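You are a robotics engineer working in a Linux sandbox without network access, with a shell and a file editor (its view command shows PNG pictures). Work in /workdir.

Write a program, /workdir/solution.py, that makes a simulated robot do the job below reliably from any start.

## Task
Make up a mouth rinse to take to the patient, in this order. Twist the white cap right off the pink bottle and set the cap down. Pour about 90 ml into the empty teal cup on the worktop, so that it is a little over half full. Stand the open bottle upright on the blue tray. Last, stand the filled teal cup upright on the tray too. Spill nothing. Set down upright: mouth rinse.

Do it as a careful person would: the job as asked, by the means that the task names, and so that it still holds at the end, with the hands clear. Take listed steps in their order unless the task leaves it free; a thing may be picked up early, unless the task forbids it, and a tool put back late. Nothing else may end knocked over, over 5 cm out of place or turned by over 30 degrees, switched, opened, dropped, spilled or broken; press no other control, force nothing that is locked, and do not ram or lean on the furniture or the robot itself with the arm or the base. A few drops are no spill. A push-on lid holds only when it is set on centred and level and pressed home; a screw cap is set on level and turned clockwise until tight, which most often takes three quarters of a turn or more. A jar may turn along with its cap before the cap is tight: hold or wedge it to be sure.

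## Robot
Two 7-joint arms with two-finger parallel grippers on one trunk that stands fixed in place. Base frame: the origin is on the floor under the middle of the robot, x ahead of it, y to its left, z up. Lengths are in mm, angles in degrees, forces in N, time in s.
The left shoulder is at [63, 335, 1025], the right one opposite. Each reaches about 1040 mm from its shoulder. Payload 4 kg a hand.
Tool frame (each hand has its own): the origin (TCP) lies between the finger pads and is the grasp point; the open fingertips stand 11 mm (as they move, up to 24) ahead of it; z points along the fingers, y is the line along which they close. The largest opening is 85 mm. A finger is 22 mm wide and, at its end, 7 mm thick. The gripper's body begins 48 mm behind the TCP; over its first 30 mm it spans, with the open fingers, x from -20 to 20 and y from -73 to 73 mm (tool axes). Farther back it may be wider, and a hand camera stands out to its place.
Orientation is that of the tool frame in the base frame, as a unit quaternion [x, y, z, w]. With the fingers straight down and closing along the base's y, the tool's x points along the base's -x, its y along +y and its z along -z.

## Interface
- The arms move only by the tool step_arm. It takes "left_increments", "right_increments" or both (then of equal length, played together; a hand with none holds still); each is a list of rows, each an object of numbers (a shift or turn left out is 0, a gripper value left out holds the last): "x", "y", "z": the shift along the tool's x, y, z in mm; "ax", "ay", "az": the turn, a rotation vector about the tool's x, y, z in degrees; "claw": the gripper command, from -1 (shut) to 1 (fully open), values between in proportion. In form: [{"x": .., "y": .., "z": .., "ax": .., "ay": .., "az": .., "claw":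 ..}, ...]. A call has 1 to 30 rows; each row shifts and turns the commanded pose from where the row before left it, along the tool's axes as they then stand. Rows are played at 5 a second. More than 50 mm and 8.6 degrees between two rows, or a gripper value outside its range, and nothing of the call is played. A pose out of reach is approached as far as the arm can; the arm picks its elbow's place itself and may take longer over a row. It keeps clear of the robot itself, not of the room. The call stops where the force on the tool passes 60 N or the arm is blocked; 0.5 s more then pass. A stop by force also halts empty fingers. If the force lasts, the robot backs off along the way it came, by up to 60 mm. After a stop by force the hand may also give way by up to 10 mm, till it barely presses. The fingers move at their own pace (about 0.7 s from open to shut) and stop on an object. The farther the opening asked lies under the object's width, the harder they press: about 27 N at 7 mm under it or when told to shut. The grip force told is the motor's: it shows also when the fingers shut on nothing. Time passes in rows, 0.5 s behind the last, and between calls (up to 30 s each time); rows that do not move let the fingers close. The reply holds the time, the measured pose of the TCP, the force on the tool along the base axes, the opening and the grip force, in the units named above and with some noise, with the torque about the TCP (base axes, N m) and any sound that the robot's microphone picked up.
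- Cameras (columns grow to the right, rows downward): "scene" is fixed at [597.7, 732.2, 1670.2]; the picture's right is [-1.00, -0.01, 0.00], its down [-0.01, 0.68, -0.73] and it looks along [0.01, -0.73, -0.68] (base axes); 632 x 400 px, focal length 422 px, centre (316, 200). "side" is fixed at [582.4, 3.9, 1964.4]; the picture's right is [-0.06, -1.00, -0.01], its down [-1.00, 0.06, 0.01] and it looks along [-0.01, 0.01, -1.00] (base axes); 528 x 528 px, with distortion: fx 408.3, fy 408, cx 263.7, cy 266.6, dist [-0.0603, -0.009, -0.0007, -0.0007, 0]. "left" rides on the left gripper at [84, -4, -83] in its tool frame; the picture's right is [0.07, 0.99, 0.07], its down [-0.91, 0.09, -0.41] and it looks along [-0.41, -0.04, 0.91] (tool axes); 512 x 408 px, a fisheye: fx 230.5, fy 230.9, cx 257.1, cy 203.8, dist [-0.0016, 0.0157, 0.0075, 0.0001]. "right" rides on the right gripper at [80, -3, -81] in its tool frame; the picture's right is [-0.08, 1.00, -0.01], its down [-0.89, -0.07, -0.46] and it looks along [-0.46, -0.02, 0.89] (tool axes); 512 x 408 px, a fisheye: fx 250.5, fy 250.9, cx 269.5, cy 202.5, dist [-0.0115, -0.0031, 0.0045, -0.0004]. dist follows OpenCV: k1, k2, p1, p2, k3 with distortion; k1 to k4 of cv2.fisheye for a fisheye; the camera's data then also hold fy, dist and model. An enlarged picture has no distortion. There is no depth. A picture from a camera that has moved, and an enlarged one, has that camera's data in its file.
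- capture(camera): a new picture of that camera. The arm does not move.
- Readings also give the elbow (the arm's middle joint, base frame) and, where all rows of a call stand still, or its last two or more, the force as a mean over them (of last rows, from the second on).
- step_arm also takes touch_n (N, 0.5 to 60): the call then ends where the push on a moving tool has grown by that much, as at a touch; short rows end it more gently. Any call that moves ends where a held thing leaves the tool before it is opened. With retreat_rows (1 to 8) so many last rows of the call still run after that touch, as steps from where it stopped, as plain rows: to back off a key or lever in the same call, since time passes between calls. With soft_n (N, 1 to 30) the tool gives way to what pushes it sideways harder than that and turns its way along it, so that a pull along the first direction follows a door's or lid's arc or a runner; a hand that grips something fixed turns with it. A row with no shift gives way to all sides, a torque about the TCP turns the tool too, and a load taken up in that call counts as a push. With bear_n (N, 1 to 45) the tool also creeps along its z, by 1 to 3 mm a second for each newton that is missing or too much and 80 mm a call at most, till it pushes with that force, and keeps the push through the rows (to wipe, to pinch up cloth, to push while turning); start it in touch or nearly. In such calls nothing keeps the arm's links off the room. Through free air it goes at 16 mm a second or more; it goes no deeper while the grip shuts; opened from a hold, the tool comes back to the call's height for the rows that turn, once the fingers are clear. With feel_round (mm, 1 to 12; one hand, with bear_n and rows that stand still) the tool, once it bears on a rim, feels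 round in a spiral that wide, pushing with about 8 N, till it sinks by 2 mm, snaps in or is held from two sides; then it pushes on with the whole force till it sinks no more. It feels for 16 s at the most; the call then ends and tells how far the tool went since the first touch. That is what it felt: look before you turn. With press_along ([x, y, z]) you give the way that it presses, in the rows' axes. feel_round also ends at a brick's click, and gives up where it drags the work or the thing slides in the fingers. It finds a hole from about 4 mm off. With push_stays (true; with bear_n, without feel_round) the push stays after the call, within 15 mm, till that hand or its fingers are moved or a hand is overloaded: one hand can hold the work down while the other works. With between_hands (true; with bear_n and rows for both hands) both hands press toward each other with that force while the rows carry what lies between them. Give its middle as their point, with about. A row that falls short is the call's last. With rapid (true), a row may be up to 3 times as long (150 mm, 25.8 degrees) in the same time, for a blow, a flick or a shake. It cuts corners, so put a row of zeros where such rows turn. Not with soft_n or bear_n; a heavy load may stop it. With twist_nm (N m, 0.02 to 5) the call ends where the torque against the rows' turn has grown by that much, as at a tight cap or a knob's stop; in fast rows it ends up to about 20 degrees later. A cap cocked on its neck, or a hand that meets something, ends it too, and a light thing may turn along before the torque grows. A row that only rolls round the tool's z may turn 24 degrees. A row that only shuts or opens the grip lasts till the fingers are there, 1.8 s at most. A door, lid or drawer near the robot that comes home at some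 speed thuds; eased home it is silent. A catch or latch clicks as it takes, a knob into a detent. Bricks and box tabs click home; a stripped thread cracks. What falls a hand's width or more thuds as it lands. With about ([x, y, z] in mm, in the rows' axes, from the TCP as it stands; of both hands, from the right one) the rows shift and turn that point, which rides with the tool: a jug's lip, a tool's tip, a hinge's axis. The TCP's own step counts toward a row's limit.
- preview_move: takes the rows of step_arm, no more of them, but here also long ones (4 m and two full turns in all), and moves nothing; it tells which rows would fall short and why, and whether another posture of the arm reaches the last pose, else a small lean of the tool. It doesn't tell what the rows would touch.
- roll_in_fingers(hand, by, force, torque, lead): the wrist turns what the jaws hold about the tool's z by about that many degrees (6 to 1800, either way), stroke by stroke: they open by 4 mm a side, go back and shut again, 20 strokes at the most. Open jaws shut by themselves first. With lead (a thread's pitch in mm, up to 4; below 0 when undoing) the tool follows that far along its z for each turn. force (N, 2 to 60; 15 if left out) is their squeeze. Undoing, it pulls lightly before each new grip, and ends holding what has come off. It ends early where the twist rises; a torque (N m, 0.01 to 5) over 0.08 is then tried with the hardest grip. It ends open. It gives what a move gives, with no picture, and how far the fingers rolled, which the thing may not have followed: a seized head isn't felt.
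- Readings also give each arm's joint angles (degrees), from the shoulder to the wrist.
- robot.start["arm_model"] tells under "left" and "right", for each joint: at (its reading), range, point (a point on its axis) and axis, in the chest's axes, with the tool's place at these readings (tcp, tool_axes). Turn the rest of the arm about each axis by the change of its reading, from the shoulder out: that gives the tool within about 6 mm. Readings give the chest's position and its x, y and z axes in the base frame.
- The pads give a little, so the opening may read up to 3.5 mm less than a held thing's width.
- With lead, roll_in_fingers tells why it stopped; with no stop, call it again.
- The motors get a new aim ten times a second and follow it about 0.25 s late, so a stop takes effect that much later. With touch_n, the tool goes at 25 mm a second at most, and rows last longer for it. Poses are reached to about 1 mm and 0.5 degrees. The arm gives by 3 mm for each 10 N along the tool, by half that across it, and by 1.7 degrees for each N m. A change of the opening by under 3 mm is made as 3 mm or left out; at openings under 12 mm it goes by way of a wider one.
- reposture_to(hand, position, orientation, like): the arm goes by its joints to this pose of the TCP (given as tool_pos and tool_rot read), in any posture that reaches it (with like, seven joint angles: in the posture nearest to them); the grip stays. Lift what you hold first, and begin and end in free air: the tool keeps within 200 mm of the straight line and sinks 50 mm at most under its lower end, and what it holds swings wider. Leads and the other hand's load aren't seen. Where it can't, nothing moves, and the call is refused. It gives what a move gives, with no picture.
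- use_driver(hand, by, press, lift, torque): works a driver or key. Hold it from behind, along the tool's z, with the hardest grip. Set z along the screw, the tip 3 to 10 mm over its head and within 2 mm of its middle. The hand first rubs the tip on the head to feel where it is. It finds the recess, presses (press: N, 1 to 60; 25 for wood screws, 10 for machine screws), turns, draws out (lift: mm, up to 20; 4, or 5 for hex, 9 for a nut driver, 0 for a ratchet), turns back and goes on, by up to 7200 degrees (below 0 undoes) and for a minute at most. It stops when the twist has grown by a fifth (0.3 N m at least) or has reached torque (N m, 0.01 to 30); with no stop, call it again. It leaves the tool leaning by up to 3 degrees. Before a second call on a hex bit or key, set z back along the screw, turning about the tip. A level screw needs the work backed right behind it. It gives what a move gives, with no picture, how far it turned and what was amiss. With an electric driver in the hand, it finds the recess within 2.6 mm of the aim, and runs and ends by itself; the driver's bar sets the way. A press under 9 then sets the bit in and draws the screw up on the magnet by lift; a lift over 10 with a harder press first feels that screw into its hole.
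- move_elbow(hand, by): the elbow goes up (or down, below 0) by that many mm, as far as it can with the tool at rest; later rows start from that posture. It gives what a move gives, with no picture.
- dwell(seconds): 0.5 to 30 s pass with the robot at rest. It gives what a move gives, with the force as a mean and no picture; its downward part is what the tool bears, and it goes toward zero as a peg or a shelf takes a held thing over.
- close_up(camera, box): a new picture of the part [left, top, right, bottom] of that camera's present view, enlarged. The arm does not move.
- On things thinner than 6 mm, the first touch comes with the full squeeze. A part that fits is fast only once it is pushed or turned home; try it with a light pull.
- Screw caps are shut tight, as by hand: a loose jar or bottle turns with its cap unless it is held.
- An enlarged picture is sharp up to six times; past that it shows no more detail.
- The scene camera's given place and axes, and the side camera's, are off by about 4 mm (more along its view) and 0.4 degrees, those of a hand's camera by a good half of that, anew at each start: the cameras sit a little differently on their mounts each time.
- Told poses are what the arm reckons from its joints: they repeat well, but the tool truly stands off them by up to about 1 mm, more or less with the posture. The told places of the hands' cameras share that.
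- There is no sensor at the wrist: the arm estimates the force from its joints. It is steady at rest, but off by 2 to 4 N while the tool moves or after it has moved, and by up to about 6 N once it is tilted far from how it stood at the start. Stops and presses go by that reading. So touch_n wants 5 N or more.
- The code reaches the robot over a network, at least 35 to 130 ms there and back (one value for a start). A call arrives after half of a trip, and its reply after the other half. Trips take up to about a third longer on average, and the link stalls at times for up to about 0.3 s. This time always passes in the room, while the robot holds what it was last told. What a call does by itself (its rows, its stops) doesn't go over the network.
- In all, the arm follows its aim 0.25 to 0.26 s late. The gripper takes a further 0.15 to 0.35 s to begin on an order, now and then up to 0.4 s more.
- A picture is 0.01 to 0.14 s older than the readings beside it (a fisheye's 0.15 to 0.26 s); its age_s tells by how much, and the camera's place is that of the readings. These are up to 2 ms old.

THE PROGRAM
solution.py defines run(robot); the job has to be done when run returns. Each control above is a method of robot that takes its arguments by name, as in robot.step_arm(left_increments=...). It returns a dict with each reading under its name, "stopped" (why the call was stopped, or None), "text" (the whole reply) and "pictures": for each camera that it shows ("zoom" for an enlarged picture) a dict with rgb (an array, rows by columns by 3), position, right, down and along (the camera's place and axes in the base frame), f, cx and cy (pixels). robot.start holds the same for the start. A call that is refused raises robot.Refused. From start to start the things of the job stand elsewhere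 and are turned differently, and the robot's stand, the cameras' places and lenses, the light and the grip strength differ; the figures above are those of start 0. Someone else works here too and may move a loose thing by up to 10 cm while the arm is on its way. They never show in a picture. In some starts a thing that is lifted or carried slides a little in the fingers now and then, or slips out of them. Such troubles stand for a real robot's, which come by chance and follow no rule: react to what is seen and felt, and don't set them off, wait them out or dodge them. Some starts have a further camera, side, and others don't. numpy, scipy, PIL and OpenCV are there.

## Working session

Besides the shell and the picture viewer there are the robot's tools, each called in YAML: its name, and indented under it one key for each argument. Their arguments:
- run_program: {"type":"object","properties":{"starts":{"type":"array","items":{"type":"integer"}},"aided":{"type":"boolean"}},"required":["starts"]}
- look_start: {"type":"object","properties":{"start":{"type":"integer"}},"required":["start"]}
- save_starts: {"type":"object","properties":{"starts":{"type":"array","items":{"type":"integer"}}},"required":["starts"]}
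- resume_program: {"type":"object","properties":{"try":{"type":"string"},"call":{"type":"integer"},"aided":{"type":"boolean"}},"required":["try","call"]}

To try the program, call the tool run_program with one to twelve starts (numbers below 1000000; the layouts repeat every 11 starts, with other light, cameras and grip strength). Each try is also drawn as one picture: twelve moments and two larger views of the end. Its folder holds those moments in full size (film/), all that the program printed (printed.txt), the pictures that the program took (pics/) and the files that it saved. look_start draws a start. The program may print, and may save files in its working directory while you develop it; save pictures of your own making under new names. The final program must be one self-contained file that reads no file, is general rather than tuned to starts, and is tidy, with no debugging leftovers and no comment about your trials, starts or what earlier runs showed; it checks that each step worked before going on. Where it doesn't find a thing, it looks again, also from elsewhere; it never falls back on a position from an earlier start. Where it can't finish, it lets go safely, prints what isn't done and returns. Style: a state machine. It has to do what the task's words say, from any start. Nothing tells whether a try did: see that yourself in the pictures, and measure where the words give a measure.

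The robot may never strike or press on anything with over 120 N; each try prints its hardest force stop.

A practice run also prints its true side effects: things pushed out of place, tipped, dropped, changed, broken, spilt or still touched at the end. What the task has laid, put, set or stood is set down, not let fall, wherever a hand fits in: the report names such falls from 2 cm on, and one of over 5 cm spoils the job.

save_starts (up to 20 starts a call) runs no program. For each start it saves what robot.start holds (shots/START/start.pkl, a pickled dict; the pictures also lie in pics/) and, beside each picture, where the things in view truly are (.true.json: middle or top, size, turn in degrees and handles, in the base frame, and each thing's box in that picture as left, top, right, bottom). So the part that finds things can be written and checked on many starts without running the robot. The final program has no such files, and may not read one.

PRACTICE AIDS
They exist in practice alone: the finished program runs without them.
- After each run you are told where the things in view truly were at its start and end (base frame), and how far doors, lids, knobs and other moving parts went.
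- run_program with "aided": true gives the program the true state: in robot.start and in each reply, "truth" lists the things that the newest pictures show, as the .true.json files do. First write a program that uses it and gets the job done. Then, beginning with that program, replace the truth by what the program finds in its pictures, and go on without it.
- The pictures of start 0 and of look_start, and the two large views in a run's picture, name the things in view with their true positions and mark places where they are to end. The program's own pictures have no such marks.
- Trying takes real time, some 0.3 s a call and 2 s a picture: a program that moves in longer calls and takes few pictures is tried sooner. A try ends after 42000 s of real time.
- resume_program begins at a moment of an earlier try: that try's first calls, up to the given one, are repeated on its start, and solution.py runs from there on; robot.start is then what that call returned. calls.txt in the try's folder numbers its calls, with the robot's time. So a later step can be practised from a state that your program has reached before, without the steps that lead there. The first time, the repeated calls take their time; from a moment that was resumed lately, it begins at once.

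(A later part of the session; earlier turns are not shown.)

```bash
cd /workdir && ./mk.sh dev && cat src/a_head.py src/e_rig.py src/f_worker.py
```

```text
1877 lines
"""Make up a mouth rinse: uncap the bottle, pour 90 ml, put bottle and cup on the tray.

Lengths are in mm, angles in degrees, volumes in ml, all in the robot's base frame.
"""
import itertools
import time
from collections import Counter, namedtuple
from contextlib import contextmanager
from enum import Enum
from functools import cache, cached_property

import cv2
import numpy as np
from scipy import ndimage
from scipy.optimize import least_squares
from scipy.spatial.distance import cdist
from scipy.spatial.transform import Rotation

UP = np.array([0.0, 0.0, 1.0])
HANDS = ("left", "right")
OTHER = {"left": "right", "right": "left"}
SIDE = {"left": 1.0, "right": -1.0}
FULLY_OPEN, FINGER_STEP = 85.0, 3.05  # the widest opening, and the least change of it
DOSE = 90.0

# Outlines (radius, height) at unit scale; the true scale is measured.
BOTTLE_OUTLINE = np.array([(29, 0), (33, 2), (34.5, 6), (34.5, 128), (33.8, 134), (31.5, 140),
                           (24.5, 151), (16.5, 163), (13.5, 168)])
NECK_OUTLINE = np.array([(15.5, 169), (15.5, 171), (12.7, 172), (12.7, 188)])
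LABEL_SPAN = (9, 113)
BOTTLE_RADIUS, BOTTLE_HEIGHT, MOUTH_RADIUS = 35.0, 188.0, 12.7
CAP_RADIUS, CAP_HEIGHT, CAP_TOP = 15.5, 16.0, 191.5
CUP_OUTLINE = np.array([(21, 0), (22.3, 1.5), (25.2, 24), (27.8, 44), (29, 54), (30.9, 64),
                        (32.9, 74), (33.7, 77.5), (34.8, 79), (34, 80.6)])
CUP_RADIUS, CUP_HEIGHT, CUP_WALL, CUP_FLOOR = 35.0, 80.6, 2.9, 2.0
TRAY_OUTLINE = np.array([(9, 0), (12, 3), (14, 15), (15, 16.5), (14, 18)])
TRAY_HALF, TRAY_CORNER, TRAY_HEIGHT, TRAY_FLOOR = np.array([140.0, 90.0]), 15.0, 18.0, 4.0
WORKTOP_DEPTH, CABINET_DEPTH, CABINET_HEIGHT = 512.0, 300.0, 590.0


class Trouble(Exception):
    """A step did not work out."""


# ---------------------------------------------------------------- geometry

Pose = namedtuple("Pose", "p R")


def unit(v):
    return v / np.linalg.norm(v, axis=-1, keepdims=True)


def turn(axis, degrees):
    return Rotation.from_rotvec(unit(np.asarray(axis, float)) * np.radians(degrees)).as_matrix()


def heading(azimuth):
    return np.array([np.cos(np.radians(azimuth)), np.sin(np.radians(azimuth)), 0.0])


def azimuth_of(v):
    return float(np.degrees(np.arctan2(v[1], v[0])))


def aim(azimuth, pitch):
    """Tool axes with the fingers along the azimuth, pitched down, and the camera on top."""
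    ahead, (c, s, _) = heading(azimuth), heading(pitch)
    x, z = s * ahead + c * UP, c * ahead - s * UP
    return np.stack([x, np.cross(z, x), z], axis=1)


def shifted(pose, by):
    return Pose(pose.p + by, pose.R)


def standing(foot, azimuth):
    """Upright poses; feet and azimuths may be stacks that broadcast."""
    shape = np.broadcast_shapes(np.shape(foot)[:-1], np.shape(azimuth))
    turns = Rotation.from_rotvec(np.radians(np.reshape(azimuth, (-1, 1))) * UP).as_matrix()
    return Pose(np.broadcast_to(foot, (*shape, 3)),
                np.broadcast_to(turns.reshape(*np.shape(azimuth), 3, 3), (*shape, 3, 3)))


def compose(outer, inner):
    return Pose(outer.p + outer.R @ inner.p, outer.R @ inner.R)


def inverse(pose):
    return Pose(-pose.p @ pose.R, pose.R.T)


def near(pose, other, distance, angle):
    return (np.linalg.norm(pose.p - other.p) < distance
            and Rotation.from_matrix(pose.R.T @ other.R).magnitude() < np.radians(angle))


def placed(spheres, pose):
    """Spheres (x, y, z, radius) taken from a pose's frame to the base frame; the pose may be a stack."""
    centres = pose.p[..., None, :] + spheres[:, :3] @ np.swapaxes(pose.R, -1, -2)
    return np.concatenate([centres, np.broadcast_to(spheres[:, 3:], (*centres.shape[:-1], 1))], axis=-1)


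def spacing(spheres, others):
    """The least gap between two sets of spheres; the first may be a stack of sets."""
    gaps = cdist(spheres.reshape(-1, 4)[:, :3], others[:, :3]) - others[:, 3]
    return (gaps.min(axis=1).reshape(spheres.shape[:-1]) - spheres[..., 3]).min(axis=-1)


def solid_gap(beside, above):
    """The distance from a solid, given how far beside it and how far above it a point is."""
    return np.hypot(np.maximum(beside, 0), np.maximum(above, 0)) + np.minimum(np.maximum(beside, above), 0)


def interpolate(start, poses, step, angle):
    """Poses from start through the given ones, at most step and angle apart."""
    out = []
    for end in poses:
        spin = Rotation.from_matrix(end.R @ start.R.T).as_rotvec()
        count = max(np.linalg.norm(end.p - start.p) / step, np.degrees(np.linalg.norm(spin)) / angle)
        parts = np.linspace(0, 1, max(1, int(np.ceil(count))) + 1)[1:]
        turns = Rotation.from_rotvec(parts[:, None] * spin).as_matrix()
        out += [Pose(start.p + t * (end.p - start.p), Q @ start.R) for t, Q in zip(parts, turns)]
        start = end
    return out


def plane_grid(xs, ys, z=0.0):
    x, y = np.meshgrid(xs, ys, indexing="ij")
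    return np.stack([x, y, np.full(x.shape, z)], axis=-1).astype(float)


def flat_distance(a, b):
    return np.linalg.norm((np.asarray(a) - np.asarray(b))[..., :2], axis=-1)


# ---------------------------------------------------------------- controls

class Rig:
    """The robot's controls, spoken to in poses of the base frame."""

    def __init__(self, robot):
        self.robot, self.readings = robot, dict(robot.start)
        self.arms = {hand: Arm(hand, robot.start) for hand in HANDS}
        self.first = {hand: self.pose(hand) for hand in HANDS}
        self.fixed = [camera for camera in robot.start["pictures"] if camera not in HANDS]

    def call(self, control, **arguments):
        try:
            reply = getattr(self.robot, control)(**arguments)
        except self.robot.Refused as refusal:
            raise Trouble(f"{control} was refused: {refusal}") from None
        self.readings.update(reply)
        for hand, arm in self.arms.items():
            arm.joints = np.array(self.readings[f"{hand}_joint angles"])
        return reply

    @property
    def time(self):
        return self.readings["time_s"]

    def pose(self, hand):
        return Pose(np.array(self.readings[f"{hand}_tool_pos"]),
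                    Rotation.from_quat(self.readings[f"{hand}_tool_rot"]).as_matrix())

    def width(self, hand):
        return self.readings[f"{hand}_width"]

    def body(self, hand):
        return self.arms[hand].body(self.arms[hand].joints)

    def rows(self, hand, rows, **options):
        """Play rows; returns why they were stopped, if they were."""
        for first in range(0, len(rows), 30):
            stopped = self.call("step_arm", **{f"{hand}_increments": rows[first:first + 30]}, **options)["stopped"]
            if stopped:
                return stopped
        return None

    def play(self, hand, poses, step=30, angle=7, settle=True, start=None, **options):
        """Go through the poses at so many mm and degrees a row; returns why it was stopped, if it was."""
        path, rows = [start or self.pose(hand)], []
        path += interpolate(path[0], poses, step, angle)
        for before, after in zip(path, path[1:]):
            change = compose(inverse(before), after)
            values = (*change.p, *Rotation.from_matrix(change.R).as_rotvec(degrees=True))
            rows.append(dict(zip(("x", "y", "z", "ax", "ay", "az"), map(float, values))))
        return self.rows(hand, rows + [{}] * settle, **options)

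    def move(self, hand, poses, step=30, angle=7, **options):
        stopped = self.play(hand, poses, step, angle, **options)
        if stopped:
            raise Trouble(f"the {hand} hand was stopped: {stopped}")
        if not near(self.pose(hand), poses[-1], 15, 5):
            self.play(hand, [self.pose(hand)], start=poses[-1])  # takes back the part of the order that is left
            raise Trouble(f"the {hand} hand fell short")

    def unwind(self, hand, pose, joints):
        """Roll the wrist back to a pose by the way round that it came from these joints."""
        now, arm = self.pose(hand), self.arms[hand]
        halfway = turn(arm.chain(arm.joints)[1][-1], (joints[-1] - arm.joints[-1]) / 2) @ now.R
        self.move(hand, [Pose(now.p, halfway), pose], 10, 8)

    def reposture(self, hand, pose, joints):
        reply = self.call("reposture_to", hand=hand, position=pose.p.tolist(), like=joints.tolist(),
                          orientation=Rotation.from_matrix(pose.R).as_quat().tolist())
        if reply["stopped"] or not near(self.pose(hand), pose, 15, 5):
            raise Trouble(f"the {hand} arm did not reach its posture")

    def grip(self, hand, width, wait=1):
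        """Drive the fingers to an opening; returns the grip force."""
        self.rows(hand, [{"claw": float(np.clip(2 * width / FULLY_OPEN - 1, -1, 1))}] + [{}] * wait)
        return self.readings[f"{hand}_grip_force"]

    def eye(self, camera):
        if camera in HANDS:
            return compose(self.pose(camera), Pose(CAMERA_PLACE, np.eye(3))).p
        return np.asarray(self.robot.start["pictures"][camera]["position"])

    def view(self, camera, picture):
        return View(camera, picture, self.pose(camera).R if camera in HANDS else np.eye(3), self.time)

    def capture(self, camera):
        return self.view(camera, self.call("capture", camera=camera)["pictures"][camera])

    def close_up(self, camera, point, radius):
        """An enlarged view round a point; None if that lies outside the camera's view."""
        whole = self.view(camera, self.robot.start["pictures"][camera])
        if camera in HANDS:
            point = compose(self.first[camera], compose(inverse(self.pose(camera)), Pose(point, np.eye(3)))).p
        if not whole.shows(point):
            return None
        half = whole.focal[0] * np.arctan2(radius, np.linalg.norm(point - whole.position))
        box = np.clip(whole.project(point) + [[-half], [half]], 0, whole.size).astype(int)
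        return self.view(camera, self.call("close_up", camera=camera, box=box.ravel().tolist())["pictures"]["zoom"])

# ---------------------------------------------------------------- skills

CHECK_SPACING = 130.0  # how far a thing is carried between two looks at it


class Worker:
    """Looks for things, and takes, carries and sets them down."""

    def __init__(self, robot):
        self.rig, self.scene = Rig(robot), Scene()
        self.planner = Planner(self.scene, self.rig.arms)
        self.cameras = [*self.rig.fixed, *HANDS]
        self.hold = None
        self.aloft = False  # whether what is held is off the ground
        self.first_grip = None  # the grip as it was made
        self.sight_error = np.zeros(3)  # how far off the hand's camera showed the grip when it was made

    # -- looking

    def look(self, camera, point=None, radius=0.0):
        """A view corrected for the camera's mounting error, enlarged round the point unless that is close by."""
        if point is None or camera in HANDS and np.linalg.norm(point - self.rig.pose(camera).p) < 1.5 * radius:
            view = self.rig.capture(camera)
        else:
            view = self.rig.close_up(camera, point, radius)
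        return view and self.corrected([view])[0]

    def outlooks(self):
        """Views from over the worktop's front edge, one on each side of the things."""
        for hand in HANDS:
            visit = self.planner.outlook(hand)
            if visit:
                self.travel(hand, visit.poses[0], visit.joints)
                yield self.look(hand)

    def corrected(self, views):
        for view in views:
            view.correct(self.scene.bias.get(view.camera, np.zeros(6)))
        return views

    def spot(self, thing, camera, span):
        """(view, fit, place on the ground) if the camera shows the thing upright near its last place."""
        view = self.look(camera, thing.foot + thing.height / 2 * UP, max(thing.radius, thing.height / 2) + span)
        fit = view and thing.find(view, thing.foot, span)
        if not fit or fit.share < 0.42:
            return None
        ray = fit.foot + thing.middle * UP - view.position
        stretch = (thing.foot[2] + thing.middle - view.position[2]) / min(ray[2], -1)
        if abs(fit.foot[2] - thing.foot[2]) > 8 + 0.07 * abs(ray[2]):
            return None
        return view, fit, fit.foot + (stretch - 1) * ray * (ray[2] < -150)

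    def locate(self, thing, cameras, span=130):
        """Measure the thing's place with these cameras, or with the others if they don't show it."""
        found = [seen for camera in cameras if (seen := self.spot(thing, camera, span))]
        found = found or [seen for camera in self.cameras if (seen := self.spot(thing, camera, 2 * span))]
        if not found:
            raise Trouble(f"the {thing.name} is not to be seen standing upright")
        _, best, place = max(found, key=lambda seen: seen[1].share / np.linalg.norm(seen[2] - seen[0].position))
        thing.stay += flat_distance(place, thing.foot) > 5
        thing.R = best.R
        for view, fit, _ in found:
            self.scene.note(thing, view, fit)
        self.scene.adjust()

    def confirm(self, thing, cameras, place):
        self.locate(thing, cameras)
        if flat_distance(thing.foot, place) > 14:
            raise Trouble(f"the {thing.name} no longer stands where it stood")

    def glance(self):
        """Look over the things that are not in hand; True if one has been moved."""
        moved = False
        for thing in self.scene.things:
            if not self.hold or thing is not self.hold.thing:
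                seen = next(filter(None, (self.spot(thing, camera, 130) for camera in self.cameras)), None)
                if seen and flat_distance(seen[2], thing.foot) > 12:
                    before = thing.foot
                    self.locate(thing, self.cameras)
                    moved |= flat_distance(before, thing.foot) > 10
        return moved

    # -- moving an empty hand

    def travel(self, hand, pose, joints):
        """Go through free air to a pose, in the given posture."""
        arm = self.rig.arms[hand]
        if np.abs(arm.joints - joints).max() > 5:
            stops = self.planner.swing(hand, arm.joints, joints, self.rig.body(OTHER[hand]))
            if stops is None:
                raise Trouble(f"the {hand} arm has no free way")
            for stop in stops:
                self.rig.reposture(hand, arm.pose(stop), stop)
            self.rig.reposture(hand, pose, joints)
        self.rig.move(hand, [pose])

    def withdraw(self, hand):
        """Open, back off and rise over the things."""
        pose = self.rig.pose(hand)
        if self.rig.width(hand) < FULLY_OPEN - 5:
            self.rig.grip(hand, FULLY_OPEN, 2)
        if self.scene.inward is not None and pose.p[2] < self.scene.top + HOVER - 20:
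            self.rig.play(hand, self.planner.way_out(hand, pose, self.rig.body(OTHER[hand])), 22)

    def park(self, hand):
        if not near(self.rig.pose(hand), self.planner.rest[hand], 15, 5):
            self.withdraw(hand)
            self.travel(hand, self.planner.rest[hand], self.planner.rest_joints[hand])

    def park_both(self):
        """The hand that is farther out on its own side makes way first."""
        for hand in sorted(HANDS, key=lambda hand: -SIDE[hand] * self.rig.pose(hand).p[1]):
            self.park(hand)

    # -- holding

    def seen_grip(self, hand, thing, grip):
        """The grip as the hand's own camera shows it; None if the thing is not between the fingers."""
        tool = self.rig.pose(hand)
        fit = thing.fit(self.look(hand), *compose(tool, inverse(grip)))
        seen = compose(inverse(Pose(fit.foot, fit.R)), tool)
        if fit.share < 0.4 or abs(seen.p[1]) > 10:
            return None
        return Pose((seen.p + self.sight_error) * (1, 0, 1), seen.R)

    def seen_lean(self):
        """The grip with the lean between the pads that a camera from the side shows, if there is any."""
        hand, thing, grip = self.hold
        tool = self.rig.pose(hand)
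        foot, R = compose(tool, inverse(grip))
        sideways = {camera: abs(unit(tool.p - self.rig.eye(camera)) @ tool.R[:, 1]) for camera in self.cameras}
        for camera in sorted((camera for camera in self.cameras if sideways[camera] > 0.4), key=sideways.get, reverse=True):
            view = self.look(camera, tool.p, thing.height)
            fit = view and thing.fit(view, foot, R, axes=tool.R[:, 1])
            if fit and fit.share > 0.6:
                leaning = Pose(grip.p, fit.R.T @ tool.R)
                return grip if near(leaning, grip, 1, 3) else leaning
        return grip

    def clamp(self, hand, grip):
        """Shut the fingers on the bottle."""
        bottle = self.scene.bottle
        if self.rig.grip(hand, 0, 2) < 10 or abs(self.rig.width(hand) - 2 * bottle.radius) > 8:
            raise Trouble("the fingers did not close on the bottle")
        self.hold = Hold(hand, bottle, grip)

    def cradle(self, hand, grip):
        """Lift the thin cup without squeezing it: the fingers close round its narrow part and rise into its taper."""
        rig, cup, low = self.rig, self.scene.cup, self.rig.pose(hand)
        width = 2 * cup.scale * np.interp((grip.p[2] + PAD_TOP) / cup.scale, CUP_OUTLINE[:, 1], CUP_OUTLINE[:, 0])
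        for opening in (width, width - FINGER_STEP):
            rig.grip(hand, opening, 2)
            rig.play(hand, [shifted(low, CRADLE_RISE * UP)], 3)
            seen = self.seen_grip(hand, cup, shifted(grip, 0.45 * CRADLE_RISE * UP))
            if seen and seen.p[2] < grip.p[2] + CRADLE_RISE - 4:
                self.hold, self.aloft = Hold(hand, cup, seen), True
                cup.foot, cup.R = compose(rig.pose(hand), inverse(seen))
                return
            rig.play(hand, [low], 3)
        raise Trouble("the cup does not rise with the fingers")

    def take(self, thing, leg):
        rig, hand = self.rig, leg.hand

        def way():
            return self.planner.way_in(compose(Pose(thing.foot, leg.start.R), leg.grip))

        self.park(OTHER[hand])
        rig.grip(hand, FULLY_OPEN)
        self.travel(hand, way()[0], leg.joints)
        self.confirm(thing, [hand], leg.start.p)
        rig.move(hand, way()[1:2], 25)
        self.confirm(thing, [hand], leg.start.p)
        rig.move(hand, way()[1:], 14)
        self.sight_error = np.zeros(3)
        seen = self.seen_grip(hand, thing, leg.grip)
        if not seen or not near(seen, leg.grip, 12, 15):
            raise Trouble(f"the {thing.name} is not between the fingers")
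        self.first_grip, self.sight_error, thing.R = leg.grip, leg.grip.p - seen.p, leg.start.R
        (self.cradle if thing is self.scene.cup else self.clamp)(hand, leg.grip)

    def check_hold(self):
        """Make sure that the thing is still held, and allow for any sliding in the fingers."""
        hand, thing, grip = self.hold
        clamped = thing is self.scene.bottle
        seen = self.seen_grip(hand, thing, self.seen_lean() if clamped else grip)
        if not seen or clamped and not self.grips_something(hand):
            raise Trouble(f"the {thing.name} has slipped")
        if not near(seen, grip, 2, 1):
            self.hold = Hold(hand, thing, seen)
            thing.foot, thing.R = compose(self.rig.pose(hand), inverse(seen))

    def grips_something(self, hand):
        return self.rig.width(hand) > 8 and self.rig.readings[f"{hand}_grip_force"] > 1

    def bear(self, poses, step=18, angle=4):
        """Take the held thing through poses of its own."""
        hand, thing, grip = self.hold
        self.aloft = True
        thing.stay += 1
        try:
            self.rig.move(hand, [compose(pose, grip) for pose in poses], step, angle)
        finally:
            thing.foot, thing.R = compose(self.rig.pose(hand), inverse(grip))

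    def feel_down(self, hand, pose, beyond, force):
        """Lower the hand to a pose and so far beyond it, till it touches."""
        for _ in range(3):
            before = self.rig.pose(hand).p[2]
            touched = self.rig.play(hand, [shifted(pose, -beyond * UP)], 2.5, settle=False, touch_n=force)
            height = self.rig.pose(hand).p[2]
            if not touched or height < pose.p[2] + 2 or height > before - 2:
                break
        return bool(touched)

    def lower(self):
        """Stand the held thing on what is under it."""
        hand, thing, grip = self.hold
        place = standing(np.array([*thing.foot[:2], self.scene.level(thing.foot)]), azimuth_of(thing.R[:, 0]))
        self.bear([Pose(np.minimum(thing.foot, place.p + 12 * UP), place.R)], 8)
        if thing is self.scene.cup:
            self.rig.play(hand, [shifted(compose(place, grip), (grips(thing)[0].p - grip.p) * UP)], 3)
        elif not self.feel_down(hand, compose(place, grip), 12, 7):
            raise Trouble("nothing was felt under the bottle")
        thing.foot, self.aloft = np.array(place.p), False

    def release(self):
        """Let go, draw back and see that the thing stands."""
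        hand, thing, _ = self.hold
        self.rig.grip(hand, FULLY_OPEN, 2)
        self.hold, self.aloft = None, False
        thing.foot = np.array([*thing.foot[:2], self.scene.level(thing.foot)])
        thing.R = turn(UP, azimuth_of(thing.R[:, 0]))
        self.withdraw(hand)
        self.locate(thing, [hand])

    def mend_grip(self):
        """If the bottle has slid far, stand it on the worktop for a moment and grip it afresh."""
        rig, (hand, thing, grip) = self.rig, self.hold
        if thing is not self.scene.bottle or near(grip, self.first_grip, 9, 5):
            return
        place = standing(np.array([*thing.foot[:2], self.scene.top]), azimuth_of(thing.R[:, 0]))
        fresh = compose(place, self.first_grip)
        if (self.scene.tray.outside(place.p) > 0 and self.planner.can_stand(thing)
                and self.planner.room(hand, fresh, [thing]) > 0 and self.planner.strain(hand, thing, fresh) < 15):
            self.lower()
            rig.grip(hand, FULLY_OPEN, 2)
            rig.move(hand, [fresh], 6, 3)
            thing.R = place.R
            self.clamp(hand, self.first_grip)

    def carry(self, thing, leg):
        """Take the thing, unless it is in hand, and bring it over the leg's goal."""
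        if not self.hold:
            self.take(thing, leg)
        if leg.route:
            lifted = shifted(leg.route[0], (thing.foot - leg.start.p) * (1, 1, 0))
            for pose in [lifted, *interpolate(lifted, leg.route[1:], CHECK_SPACING, 90)]:
                self.bear([pose], 8 if pose is lifted else 18)
                self.check_hold()
                self.mend_grip()
                if thing.foot[2] < pose.p[2] - 3:
                    self.bear([pose], 8)
            if self.glance():
                raise Trouble("something has been moved meanwhile")

    def put(self, thing, leg):
        self.carry(thing, leg)
        if self.aloft:
            self.lower()
        self.release()

    def way_to(self, thing, goals):
        """The last leg to one of the goals, after any change of grip or hand that it needs; None if there is none."""
        planner = self.planner
        self.glance()
        leg = planner.leg(thing, goals, self.hold)
        if leg or not planner.reaches(thing, goals):
            return leg
        if self.hold and not self.aloft and planner.leg(thing, goals):
            self.release()
        else:
            relay = planner.relay(thing, lambda: planner.leg(thing, goals), self.hold)
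            if not relay:
                return None
            self.put(thing, relay)
        return planner.leg(thing, goals)
```

```bash
cd /workdir && cat src/g_job.py; cat dev.py; cat lg.sh
```

```text
# ---------------------------------------------------------------- the job

State = Enum("State", "SURVEY STAND_BOTTLE UNCAP LAY_CAP FETCH_CAP OFFER MOVE_CUP POUR "
                      "BOTTLE_TO_TRAY CUP_TO_TRAY INSPECT DONE")
RETRY_FROM = {State.UNCAP: State.STAND_BOTTLE, State.LAY_CAP: State.FETCH_CAP,
              State.FETCH_CAP: State.STAND_BOTTLE, State.POUR: State.OFFER}
ATTEMPTS = 6
FLOW, FLOW_LAG, DOSE_SLACK = 15.0, 0.45, 7.0  # ml/s that make a steady stream; s for which it runs on; ml


class Job(Worker):
    """The state machine: each state has a method of its name, which returns the next state."""

    def __init__(self, robot):
        super().__init__(robot)
        self.cap_hand = None  # the hand that has the cap
        self.cap_off = self.cap_laid = False
        self.poured = 0.0

    def run(self):
        state, visits = State.SURVEY, Counter()
        while state is not State.DONE and visits[state] < ATTEMPTS:
            visits[state] += 1
            try:
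                state = getattr(self, state.name.lower())()
            except Trouble as trouble:
                print(f"{state.name}: {trouble}")
                self.let_go()
                state = RETRY_FROM.get(state, state)
        self.let_go()
        undone = self.undone()
        print("Not done: " + "; ".join(undone) if undone else f"Done, with {self.poured:.0f} ml in the cup.")

    def undone(self):
        checks = {"twisting the cap off": self.cap_off,
                  "setting the cap down": self.cap_laid,
                  f"pouring {DOSE:.0f} ml (the cup holds {self.poured:.0f})": abs(self.poured - DOSE) < 1.5 * DOSE_SLACK,
                  "standing the bottle on the tray": self.on_tray(self.scene.bottle),
                  "standing the cup on the tray": self.on_tray(self.scene.cup)}
        return [step for step, done in checks.items() if not done]

    def on_tray(self, thing):
        return thing.foot is not None and self.scene.tray.outside(thing.foot) < -thing.radius

    def let_go(self):
        """Set down whatever is held and clear the hands, as far as that can be done."""
        for step in (self.free_cap_hand, self.free_holding_hand, self.park_both, self.park_both):
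            try:
                step()
            except Trouble as trouble:
                print(f"Letting go: {trouble}")

    def free_cap_hand(self):
        if self.cap_hand:
            self.lay_cap()

    def free_holding_hand(self):
        if not self.hold:
            return
        hand, thing, _ = self.hold
        try:
            if self.aloft:
                self.check_hold()
                self.bear([self.planner.refuge(thing)], 10)
                self.lower()
        finally:
            if self.aloft:
                drop = thing.foot[2] - self.scene.level(thing.foot)
                self.feel_down(hand, shifted(self.rig.pose(hand), -drop * UP), 6, 7)
            self.withdraw(OTHER[hand])
            self.release()

    # -- states

    def survey(self):
        """Find the three things, the worktop and whatever else stands on it."""
        scene, planner = self.scene, self.planner
        self.park_both()
        views = [self.look(camera) for camera in self.cameras]
        for azimuth in (35, -35):
            if scene.rough(views):
                break
            for hand in HANDS:
                visit = planner.visit(hand, [Pose(planner.rest[hand].p, aim(azimuth, 52))])
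                if visit:
                    self.travel(hand, visit.poses[0], visit.joints)
                    views.append(self.look(hand))
        else:
            if not scene.rough(views):
                raise Trouble("bottle, cup and tray are not all to be seen")
        for thing in scene.things:
            self.locate(thing, self.cameras, 60)
        scene.find_edges(self.corrected(views))
        scene.find_clutter([*views, *self.outlooks()])
        return State.STAND_BOTTLE

    def stand_bottle(self):
        """Hold the bottle standing where the other hand reaches its cap."""
        if self.cap_off:
            return State.OFFER
        leg = self.way_to(self.scene.bottle, self.planner.stations)
        if not leg:
            raise Trouble("there is no way to get both hands to the bottle")
        self.carry(self.scene.bottle, leg)
        if self.aloft:
            self.lower()
        return State.UNCAP

    def uncap(self):
        """Twist the cap till it lifts off."""
        rig, hand = self.rig, OTHER[self.hold.hand]
        visit = self.planner.uncapping(hand, rig.body(self.hold.hand))
        if not visit:
            raise Trouble("the cap is out of reach")
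        before, above, on = visit.poses
        self.travel(hand, before, visit.joints)
        rig.move(hand, [above], 20)
        for _ in range(3):
            self.pinch_cap(hand, on)
            if rig.width(hand) < self.scene.bottle.scale * (MOUTH_RADIUS + CAP_RADIUS) - 1:
                self.cap_off = True
                return State.FETCH_CAP
            rig.call("roll_in_fingers", hand=hand, by=-720, force=30, torque=2.5, lead=-3)
            rig.grip(hand, 0)
            rig.grip(hand, rig.width(hand) - CAP_SQUEEZE)
            lifted = Pose(above.p, rig.pose(hand).R)
            if rig.play(hand, [lifted], 4, touch_n=12) or not self.grips_something(hand):
                rig.grip(hand, CAP_OPENING)
                rig.move(hand, [lifted], 8)
            else:
                self.cap_hand = hand
            rig.unwind(hand, above, visit.joints)
            if self.cap_hand:
                return State.LAY_CAP
        raise Trouble("the cap does not come off")

    def pinch_cap(self, hand, pose):
        self.rig.grip(hand, CAP_OPENING)
        self.rig.move(hand, [pose], 8)
        self.rig.grip(hand, 0)
        if not self.grips_something(hand):
            raise Trouble("the fingers found no cap")

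    def lay_cap(self):
        """Set the cap down on a bare part of the worktop."""
        rig, hand = self.rig, self.cap_hand
        try:
            way = self.planner.cap_way(hand, rig.arms[hand].joints, rig.pose(hand), rig.body(OTHER[hand]))
            if not way:
                raise Trouble("there is no place for the cap")
            high, down = way
            rig.move(hand, [high, shifted(down, 14 * UP)], 25)
            if not self.grips_something(hand) or not self.feel_down(hand, down, 14, 6):
                raise Trouble("the cap did not get to the worktop")
            rig.grip(hand, CAP_OPENING, 2)
        finally:
            self.cap_hand = hand if self.grips_something(hand) else None
        self.scene.cap, self.cap_off, self.cap_laid = down.p, True, True
        rig.move(hand, [high], 25)
        self.park(hand)
        return State.OFFER

    def fetch_cap(self):
        """Find the cap that got away and pick it up again."""
        scene, planner = self.scene, self.planner
        if self.cap_laid:
            return State.OFFER
        self.let_go()
        views = itertools.chain(map(self.look, HANDS), self.outlooks())
        places = (scene.find_cap(view, scene.bottle.foot, 500) for view in views)
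        place = next((place for place in places if place is not None), None)
        visit = place is not None and planner.fetching(place)
        if not visit:
            raise Trouble("the cap is not to be seen within reach")
        self.travel(visit.hand, visit.poses[0], visit.joints)
        self.rig.move(visit.hand, visit.poses[1:2], 25)
        scene.cap = scene.find_cap(self.look(visit.hand), place, 70)
        if scene.cap is None:
            raise Trouble("the cap does not show from above")
        self.cap_off, on = True, planner.over(visit.hand, scene.cap + CAP_HEIGHT * UP)
        self.rig.move(visit.hand, [shifted(on, CAP_HOVER * UP)], 20)
        self.pinch_cap(visit.hand, shifted(on, 4 * UP))
        self.cap_hand, scene.cap = visit.hand, None
        self.rig.move(visit.hand, [shifted(on, CAP_HOVER * UP)], 8)
        return State.LAY_CAP

    def offer(self):
        """Bring the open bottle beside the cup."""
        leg = self.way_to(self.scene.bottle, self.planner.pourings)
        if not leg:
            return State.MOVE_CUP
        self.carry(self.scene.bottle, leg)
        return State.POUR

    def move_cup(self):
        """Stand the cup where there is room to pour into it."""
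        self.let_go()
        leg = self.planner.relay(self.scene.cup, lambda: self.planner.reaches(self.scene.bottle, self.planner.pourings))
        if not leg:
            raise Trouble("there is no room to pour")
        self.put(self.scene.cup, leg)
        return State.OFFER

    def pour(self):
        """One hand tilts the bottle while the other one's camera watches the level."""
        rig, cup = self.rig, self.scene.cup
        hand, bottle, _ = self.hold
        watcher, place, azimuth = OTHER[hand], cup.foot, azimuth_of(bottle.R[:, 0])
        side = np.sign((cup.foot - bottle.foot) @ heading(azimuth - 90))

        def tilted(tilts):
            return list(map(Pose, *self.planner.tilted(azimuth, side, np.array(tilts, float), self.hold.grip)[0]))

        path = [compose(pose, self.hold.grip) for pose in tilted(TILTS)]
        trail = self.planner.follow(hand, rig.arms[hand].joints, path, [bottle])
        visit = trail and self.planner.watch(hand, self.hold.grip, path, trail)
        if not visit:
            raise Trouble("the pour can't be watched from here")
        self.travel(watcher, visit.poses[0], visit.joints)
        self.confirm(cup, [watcher], place)
        rig.move(watcher, visit.poses[1:], 25)
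        self.confirm(cup, self.cameras, place)
        self.check_hold()
        approach = TILTS[TILTS <= TILT_OVER_CUP]
        try:
            self.bear(tilted(approach), 12, 3)
            self.check_hold()
            self.fill(watcher, tilted)
        finally:
            self.bear(tilted([0, *TILTS[TILTS < self.tilt()]][::-1]), 14, 4)
        if self.poured < DOSE - 1.5 * DOSE_SLACK:
            raise Trouble("too little has been poured")
        self.park(watcher)
        return State.BOTTLE_TO_TRAY

    def tilt(self):
        upright = compose(self.rig.pose(self.hold.hand), inverse(self.hold.grip)).R[2, 2]
        return float(np.degrees(np.arccos(min(upright, 1))))

    def fill(self, watcher, tilted):
        """Pour, let the liquid settle, and top it up if it falls short."""
        cup = self.scene.cup

        def picture():
            return self.look(watcher, cup.foot + 0.7 * cup.height * UP, 62)

        view = picture()
        fit = view and cup.fit(view, cup.foot, cup.R)
        if not fit or fit.share < 0.5 or flat_distance(fit.foot, cup.foot) > 10:
            raise Trouble("the cup does not show under the bottle")
        gauge, tilt = Gauge(cup, view, fit.foot), TILT_OVER_CUP
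        self.poured = gauge.read(view)
        for _ in range(4):
            if self.poured > DOSE - DOSE_SLACK:
                break
            tilt = self.stream(lambda: gauge.read(picture()), tilted, tilt)
            self.rig.call("dwell", seconds=4)
            self.poured = gauge.read(picture())

    def stream(self, volume, tilted, tilt):
        """Tilt on, keeping a steady stream, and tip back when what is on its way makes up the dose."""
        times, volumes, step = [self.rig.time], [self.poured], 1.5

        def tip(*tilts):
            hand, _, grip = self.hold
            self.rig.move(hand, [compose(pose, grip) for pose in tilted(tilts)], 25, 6, settle=False)

        while tilt < TILTS[-1]:
            tilt += step
            tip(tilt)
            times.append(self.rig.time)
            volumes.append(volume())
            if volumes[-1] < max(volumes[0] + 2, 12):
                if len(times) % 3 == 0:
                    self.check_hold()
                continue
            flow, now = np.polyfit(np.subtract(times[-3:], times[-1]), volumes[-3:], 1)
            wait = (DOSE - now) / np.clip(flow, 0.5 * FLOW, 1.7 * FLOW) - FLOW_LAG
            if wait < times[-1] - times[-2]:
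                time.sleep(max(wait, 0))
                break
            step = np.clip(0.8 + 0.08 * (FLOW - flow), 0.2, 1.5)
        tip(tilt - 5, tilt - 10, tilt - 14)
        return tilt - 14

    def bottle_to_tray(self):
        self.to_tray(self.scene.bottle, self.planner.bottle_places)
        return State.CUP_TO_TRAY

    def cup_to_tray(self):
        self.to_tray(self.scene.cup, self.planner.cup_places)
        return State.INSPECT

    def to_tray(self, thing, goals):
        if self.hold or not self.on_tray(thing):
            leg = self.way_to(thing, goals)
            if not leg:
                raise Trouble(f"there is no way to bring the {thing.name} to the tray")
            self.put(thing, leg)
        if not self.on_tray(thing):
            raise Trouble(f"the {thing.name} does not stand on the tray")

    def inspect(self):
        """With the hands clear, see that bottle and cup stand upright on the tray."""
        self.park_both()
        for thing in (self.scene.bottle, self.scene.cup):
            self.locate(thing, ["scene"])
        return State.DONE if self.on_tray(self.scene.bottle) and self.on_tray(self.scene.cup) else State.BOTTLE_TO_TRAY


def run(robot):
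    Job(robot).run()


# ================= DEV TAIL =================
import pickle, functools, traceback
_J={}; _REC=[]
def _f(x):
    if isinstance(x,Pose): return '(%.0f,%.0f,%.0f|%.0f)'%(*x.p,azimuth_of(x.R[:,0]))
    return str(x)
def _log(*a): print('[%5.1f #%d]'%(_J['j'].rig.time,_J.get('n',0)),*a,file=open('log.txt','a'))
def _truth(thing):
    n={'tray':'instrument tray','bottle':'mouth rinse bottle','cup':'rinse cup'}[thing.name]
    c=[t for t in _J.get('truth',{}).values() if t['name']==n]
    return min(c,key=lambda t:flat_distance(t['centre'],thing.foot)+1e3*(t['n']<_J['n']-4)) if c else None
def _wrap(cls,name,after=None,before=None):
    f=getattr(cls,name)
    @functools.wraps(f)
    def g(self,*a,**k):
        if before: before(self,*a,**k)
        r=f(self,*a,**k)
        if after: after(self,r,*a,**k)
        return r
    setattr(cls,name,g)
def _strip(r): return {**r,'pictures':{c:{k:v for k,v in p.items() if k!='rgb'} for c,p in r.get('pictures',{}).items()}}
def _call(self,r,control,**k):
    _J['n']=_J.get('n',0)+1
    _REC.append((control,k,{**_strip(r),'dev':_J.get('dev')}))
    for i,t in enumerate(r.get('truth') or []): _J.setdefault('truth',{})[t['name'],sum(u['name']==t['name'] for u in r['truth'][:i])]=dict(t,n=_J['n'])
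    if r.get('stopped') and 'as much as was asked' not in r['stopped']: _log('STOP',control,r['stopped'])
    if control=='roll_in_fingers': _log('roll',r['text'].split('\n')[-3:],[r[h+'_ft_force'] for h in HANDS])
    for l in r['text'].split('\n'):
        if 'sound' in l or 'heard' in l: _log('SOUND',l)
_wrap(Rig,'call',_call)
for _s in State:
    if _s is not State.DONE: _wrap(Job,_s.name.lower(),before=lambda self,n=_s.name.lower():(_J.update(state=n),_log('==',n)))
def _located(self,r,thing,cameras,span=0):
    t=_truth(thing); s=''
    if t: s='err %s foot %.1f top %.1f tilt %s'%((thing.foot-t['centre'])[:2].round(1),thing.foot[2]-t['foot_top_z'][0],thing.foot[2]+(BOTTLE_HEIGHT*thing.scale if thing.name=='bottle' else thing.height)-t['foot_top_z'][1],t.get('tilt'))
    _log(' loc',thing.name,thing.foot.round(1),'s%.3f'%thing.scale,_J.pop('sh',''),s)
_wrap(Worker,'locate',_located,lambda *a,**k:_J.pop('sh',0))
def _spot(self,r,thing,camera,span): _J['sh']=_J.get('sh','')+'%s:%s '%(camera[:2],'%.2f'%r[1].share if r else '-')
_wrap(Worker,'spot',_spot)
_wrap(Worker,'carry',before=lambda self,thing,leg:_log(' leg',thing.name,leg.hand,'h%d'%leg.grip.p[2],*map(_f,leg.route),'>',_f(leg.goal.pose)))
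def _gs(g): return 'None' if g is None else '%s p%.1f'%(g.p.round(1),np.degrees(np.arcsin(-g.R[2,2])))
def _fit(self,r,view,foot,R,axes=()):
    _J['fit']=r
    if len(axes) and self.name!='tray': _J['lean']=_J.get('lean','')+'%s:%.1f/%.2f '%(view.camera[:2],Rotation.from_matrix(r.R@R.T).as_rotvec(degrees=True)@axes,r.share)
_wrap(Thing,'fit',_fit)
def _seen(self,r,hand,thing,grip):
    t=_truth(thing); p=compose(self.rig.pose(hand),inverse(grip)); s=''
    if t: s='believed-true %s z %.1f tilt %s'%((p.p+p.R[:,2]*thing.height/2-t['centre'])[:2].round(1),p.p[2]-t['foot_top_z'][0],t.get('tilt'))
    _log('  seen',_gs(r),'sh%.2f'%_J['fit'].share,'had',_gs(grip),'w',self.rig.width(hand),self.rig.readings[hand+'_grip_force'],_J.pop('lean',''),s)
_wrap(Worker,'seen_grip',_seen)
_wrap(Worker,'feel_down',lambda self,r,hand,pose,*a:_log('  touch',r,'dz %.1f'%(self.rig.pose(hand).p[2]-pose.p[2]),self.rig.readings[hand+'_ft_force']))
_wrap(Gauge,'read',lambda self,r,v:_J.setdefault('pour',[]).append((round(_J['j'].tilt(),1),round(r))))
def _filled(self,*a):
    p=_J.pop('pour'); i=next((i for i,x in enumerate(p) if x[1]),0); _log(' pour',' '.join('%s:%s'%x for x in p[max(i-1,0):]))
_wrap(Job,'fill',_filled)
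def _cap(self,r):
    _J['dev']=True; lid=[t for t in _J.get('truth',{}).values() if t['name']=='lid']
    _log(' cap',self.scene.cap.round(),lid and lid[0]['centre'],[self.scene.find_cap(self.look(c),self.scene.bottle.foot,500) for c in self.cameras if not self.hold or c!=self.hold.hand]); _J['dev']=False
_wrap(Job,'lay_cap',_cap)
def run(robot):
    _J.clear(); _REC.clear(); _J['j']=Job(robot); t0=time.process_time()
    try: _J['j'].run()
    except Exception: print(traceback.format_exc())
    _log('end cpu %.0f'%(time.process_time()-t0))
    pickle.dump((robot.start,_REC),open('replies.pkl','wb'))
#!/bin/bash
# lg.sh RUNGLOB: short digest of the logs
for d in runs/$1; do echo "--- $d $(cat $d/printed.txt | tr '\n' ';' | cut -c1-300)"; grep -E "==|pour |STOP|SOUND" $d/log.txt | grep -v "come off its" | cut -c1-250 | awk '/==/{printf "%s ",substr($NF,1,5); next} {print}'; echo; done
```

run_program:
  starts: [11,16,29,25,4,30]
  aided: true

```text
start 11: the program ran to its end; ended at 288 s after 263 calls; force stops 0; side effects: none; picture: runs/044_start11/film.png
truly, at the start (base frame, mm): mouth rinse bottle middle [904.0, -62.0, 979.0], turned -151.0 degrees; rinse cup middle [768.0, -129.0, 924.0], turned -26.0 degrees; instrument tray middle [794.0, 177.0, 892.0], turned -131.0 degrees
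truly, at the end (base frame, mm): mouth rinse bottle middle [850.0, 210.0, 983.0], turned -115.0 degrees; rinse cup middle [762.0, 118.0, 928.0], turned -9.0 degrees; instrument tray middle [794.0, 177.0, 892.0], turned -131.0 degrees; lid middle [599.0, -469.0, 891.0], turned 12.0 degrees
truly, parts that move: surgical motor test button slides from 0 (shut) to 3 (open) mm: -0 at the start, -0 to -0 on the way, -0 at the end; deep cabinet top drawer slides from 0 (shut) to 369 (open) mm: 0 at the start, 0 to 0 on the way, 0 at the end; exam trolley top drawer slides from 0 (shut) to 318 (open) mm: 0 at the start, 0 to 0 on the way, 0 at the end
Done, with 88 ml in the cup.

start 16: the program ran to its end; ended at 282 s after 266 calls; force stops 0; side effects: none; picture: runs/044_start16/film.png
truly, at the start (base frame, mm): mouth rinse bottle middle [926.0, -125.0, 958.0], turned 10.0 degrees; rinse cup middle [646.0, -153.0, 904.0], turned 153.0 degrees; instrument tray middle [726.0, 196.0, 873.0], turned -66.0 degrees
truly, at the end (base frame, mm): mouth rinse bottle middle [715.0, 258.0, 962.0], turned 25.0 degrees; rinse cup middle [733.0, 135.0, 908.0], turned 141.0 degrees; instrument tray middle [726.0, 196.0, 873.0], turned -66.0 degrees; lid middle [601.0, -561.0, 872.0], turned 156.0 degrees
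truly, parts that move: surgical motor test button slides from 0 (shut) to 3 (open) mm: -0 at the start, -0 to -0 on the way, -0 at the end; deep cabinet top drawer slides from 0 (shut) to 360 (open) mm: 0 at the start, 0 to 0 on the way, 0 at the end; exam trolley top drawer slides from 0 (shut) to 310 (open) mm: 0 at the start, 0 to 0 on the way, 0 at the end; exam trolley fourth drawer slides from 0 (shut) to 310 (open) mm: 0 at the start, 0 to 0 on the way, 0 at the end
Done, with 98 ml in the cup.

start 29: the program ran to its end; ended at 287 s after 282 calls; force stops 0; side effects: none; picture: runs/044_start29/film.png
truly, at the start (base frame, mm): mouth rinse bottle middle [897.0, -261.0, 931.0], turned -33.0 degrees; rinse cup middle [650.0, -203.0, 879.0], turned 170.0 degrees; instrument tray middle [854.0, 320.0, 848.0], turned 79.0 degrees
truly, at the end (base frame, mm): mouth rinse bottle middle [868.0, 237.0, 935.0], turned -6.0 degrees; rinse cup middle [845.0, 359.0, 882.0], turned -139.0 degrees; instrument tray middle [854.0, 320.0, 848.0], turned 79.0 degrees
truly, parts that move: surgical motor test button slides from 0 (shut) to 3 (open) mm: -0 at the start, -0 to -0 on the way, -0 at the end; surgical motor power switch turns from -25 (shut) to 25 (open) degrees: -25 at the start, -25 to -25 on the way, -25 at the end; deep cabinet top drawer slides from 0 (shut) to 351 (open) mm: 0 at the start, 0 to 0 on the way, 0 at the end; exam trolley top drawer slides from 0 (shut) to 302 (open) mm: 0 at the start, 0 to 0 on the way, 0 at the end; exam trolley fourth drawer slides from 0 (shut) to 302 (open) mm: 0 at the start, 0 to 0 on the way, 0 at the end; exam trolley third drawer slides from 0 (shut) to 302 (open) mm: 0 at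 the start, 0 to 0 on the way, 0 at the end
Done, with 91 ml in the cup.

start 25: the program ran to its end; ended at 316 s after 294 calls; force stops 0; side effects: st instrument tray was pushed out of place; picture: runs/044_start25/film.png
truly, at the start (base frame, mm): mouth rinse bottle middle [661.0, -2.0, 935.0], turned 46.0 degrees; rinse cup middle [743.0, -354.0, 882.0], turned 27.0 degrees; instrument tray middle [775.0, 349.0, 851.0], turned -126.0 degrees; lid middle [661.0, -2.0, 1023.0], turned 116.0 degrees
truly, at the end (base frame, mm): mouth rinse bottle middle [812.0, 440.0, 939.0], turned -176.0 degrees; rinse cup middle [693.0, 364.0, 886.0], turned 89.0 degrees; instrument tray middle [732.0, 415.0, 851.0], turned -141.0 degrees; lid middle [600.0, -290.0, 850.0], turned -92.0 degrees
truly, parts that move: surgical motor test button slides from 0 (shut) to 3 (open) mm: -0 at the start, -0 to -0 on the way, -0 at the end; exam trolley top drawer slides from 0 (shut) to 305 (open) mm: 0 at the start, 0 to 0 on the way, 0 at the end; deep cabinet top drawer slides from 0 (shut) to 354 (open) mm: 0 at the start, 0 to 0 on the way, 0 at the end; exam trolley fourth drawer slides from 0 (shut) to 305 (open) mm: 0 at the start, 0 to 0 on the way, 0 at the end; surgical motor power switch turns from -25 (shut) to 25 (open) degrees: -25 at the start, -25 to -25 on the way, -25 at the end; exam trolley third drawer slides from 0 (shut) to 305 (open) mm: 0 at the start, 0 to 0 on the way, 0 at the end
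BOTTLE_TO_TRAY: the bottle has slipped
Letting go: the bottle has slipped
Done, with 91 ml in the cup.

start 4: the program ran to its end; ended at 265 s after 252 calls; force stops 0; side effects: none; picture: runs/044_start4/film.png
truly, at the start (base frame, mm): mouth rinse bottle middle [862.0, -215.0, 948.0], turned 83.0 degrees; rinse cup middle [752.0, -54.0, 895.0], turned 117.0 degrees; instrument tray middle [770.0, 378.0, 863.0], turned -156.0 degrees
truly, at the end (base frame, mm): mouth rinse bottle middle [832.0, 388.0, 952.0], turned 104.0 degrees; rinse cup middle [719.0, 339.0, 899.0], turned 147.0 degrees; instrument tray middle [770.0, 378.0, 863.0], turned -156.0 degrees
truly, parts that move: surgical motor test button slides from 0 (shut) to 3 (open) mm: -0 at the start, -0 to -0 on the way, -0 at the end; deep cabinet top drawer slides from 0 (shut) to 360 (open) mm: 0 at the start, 0 to 0 on the way, 0 at the end; exam trolley top drawer slides from 0 (shut) to 310 (open) mm: 0 at the start, 0 to 0 on the way, 0 at the end; exam trolley fourth drawer slides from 0 (shut) to 310 (open) mm: 0 at the start, 0 to 0 on the way, 0 at the end; exam trolley third drawer slides from 0 (shut) to 310 (open) mm: 0 at the start, 0 to 0 on the way, 0 at the end
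Done, with 92 ml in the cup.

start 30: the program ran to its end; ended at 231 s after 168 calls; force stops 0; side effects: none; picture: runs/044_start30/film.png
truly, at the start (base frame, mm): mouth rinse bottle middle [716.0, 443.0, 978.0], turned 135.0 degrees; rinse cup middle [903.0, 519.0, 923.0], turned 157.0 degrees; instrument tray middle [550.0, 604.0, 891.0], turned -100.0 degrees; lid middle [716.0, 443.0, 1070.0], turned -145.0 degrees
truly, at the end (base frame, mm): mouth rinse bottle middle [924.0, 398.0, 978.0], turned 105.0 degrees; rinse cup middle [903.0, 519.0, 923.0], turned 157.0 degrees; instrument tray middle [550.0, 604.0, 891.0], turned -100.0 degrees; rinse cup middle [1016.0, 208.0, 923.0], turned -48.0 degrees
truly, parts that move: surgical motor test button slides from 0 (shut) to 3 (open) mm: -0 at the start, -0 to -0 on the way, -0 at the end; deep cabinet top drawer slides from 0 (shut) to 368 (open) mm: 0 at the start, 0 to 0 on the way, 0 at the end
POUR: the cup does not show under the bottle
Letting go: the left arm has no free way
Letting go: the left arm has no free way
OFFER: the right arm has no free way
Letting go: the left arm has no free way
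Letting go: the left arm has no free way
OFFER: the right arm has no free way
Letting go: the left arm has no free way
Letting go: the left arm has no free way
OFFER: the right arm has no free way
Letting go: the left arm has no free way
Letting go: the left arm has no free way
OFFER: the right arm has no free way
Letting go: the left arm has no free way
Letting go: the left arm has no free way
OFFER: the right arm has no free way
Letting go: the left arm has no free way
Letting go: the left arm has no free way
Letting go: the left arm has no free way
Letting go: the left arm has no free way
Not done: pouring 90 ml (the cup holds 0); standing the bottle on the tray; standing the cup on the tray
```

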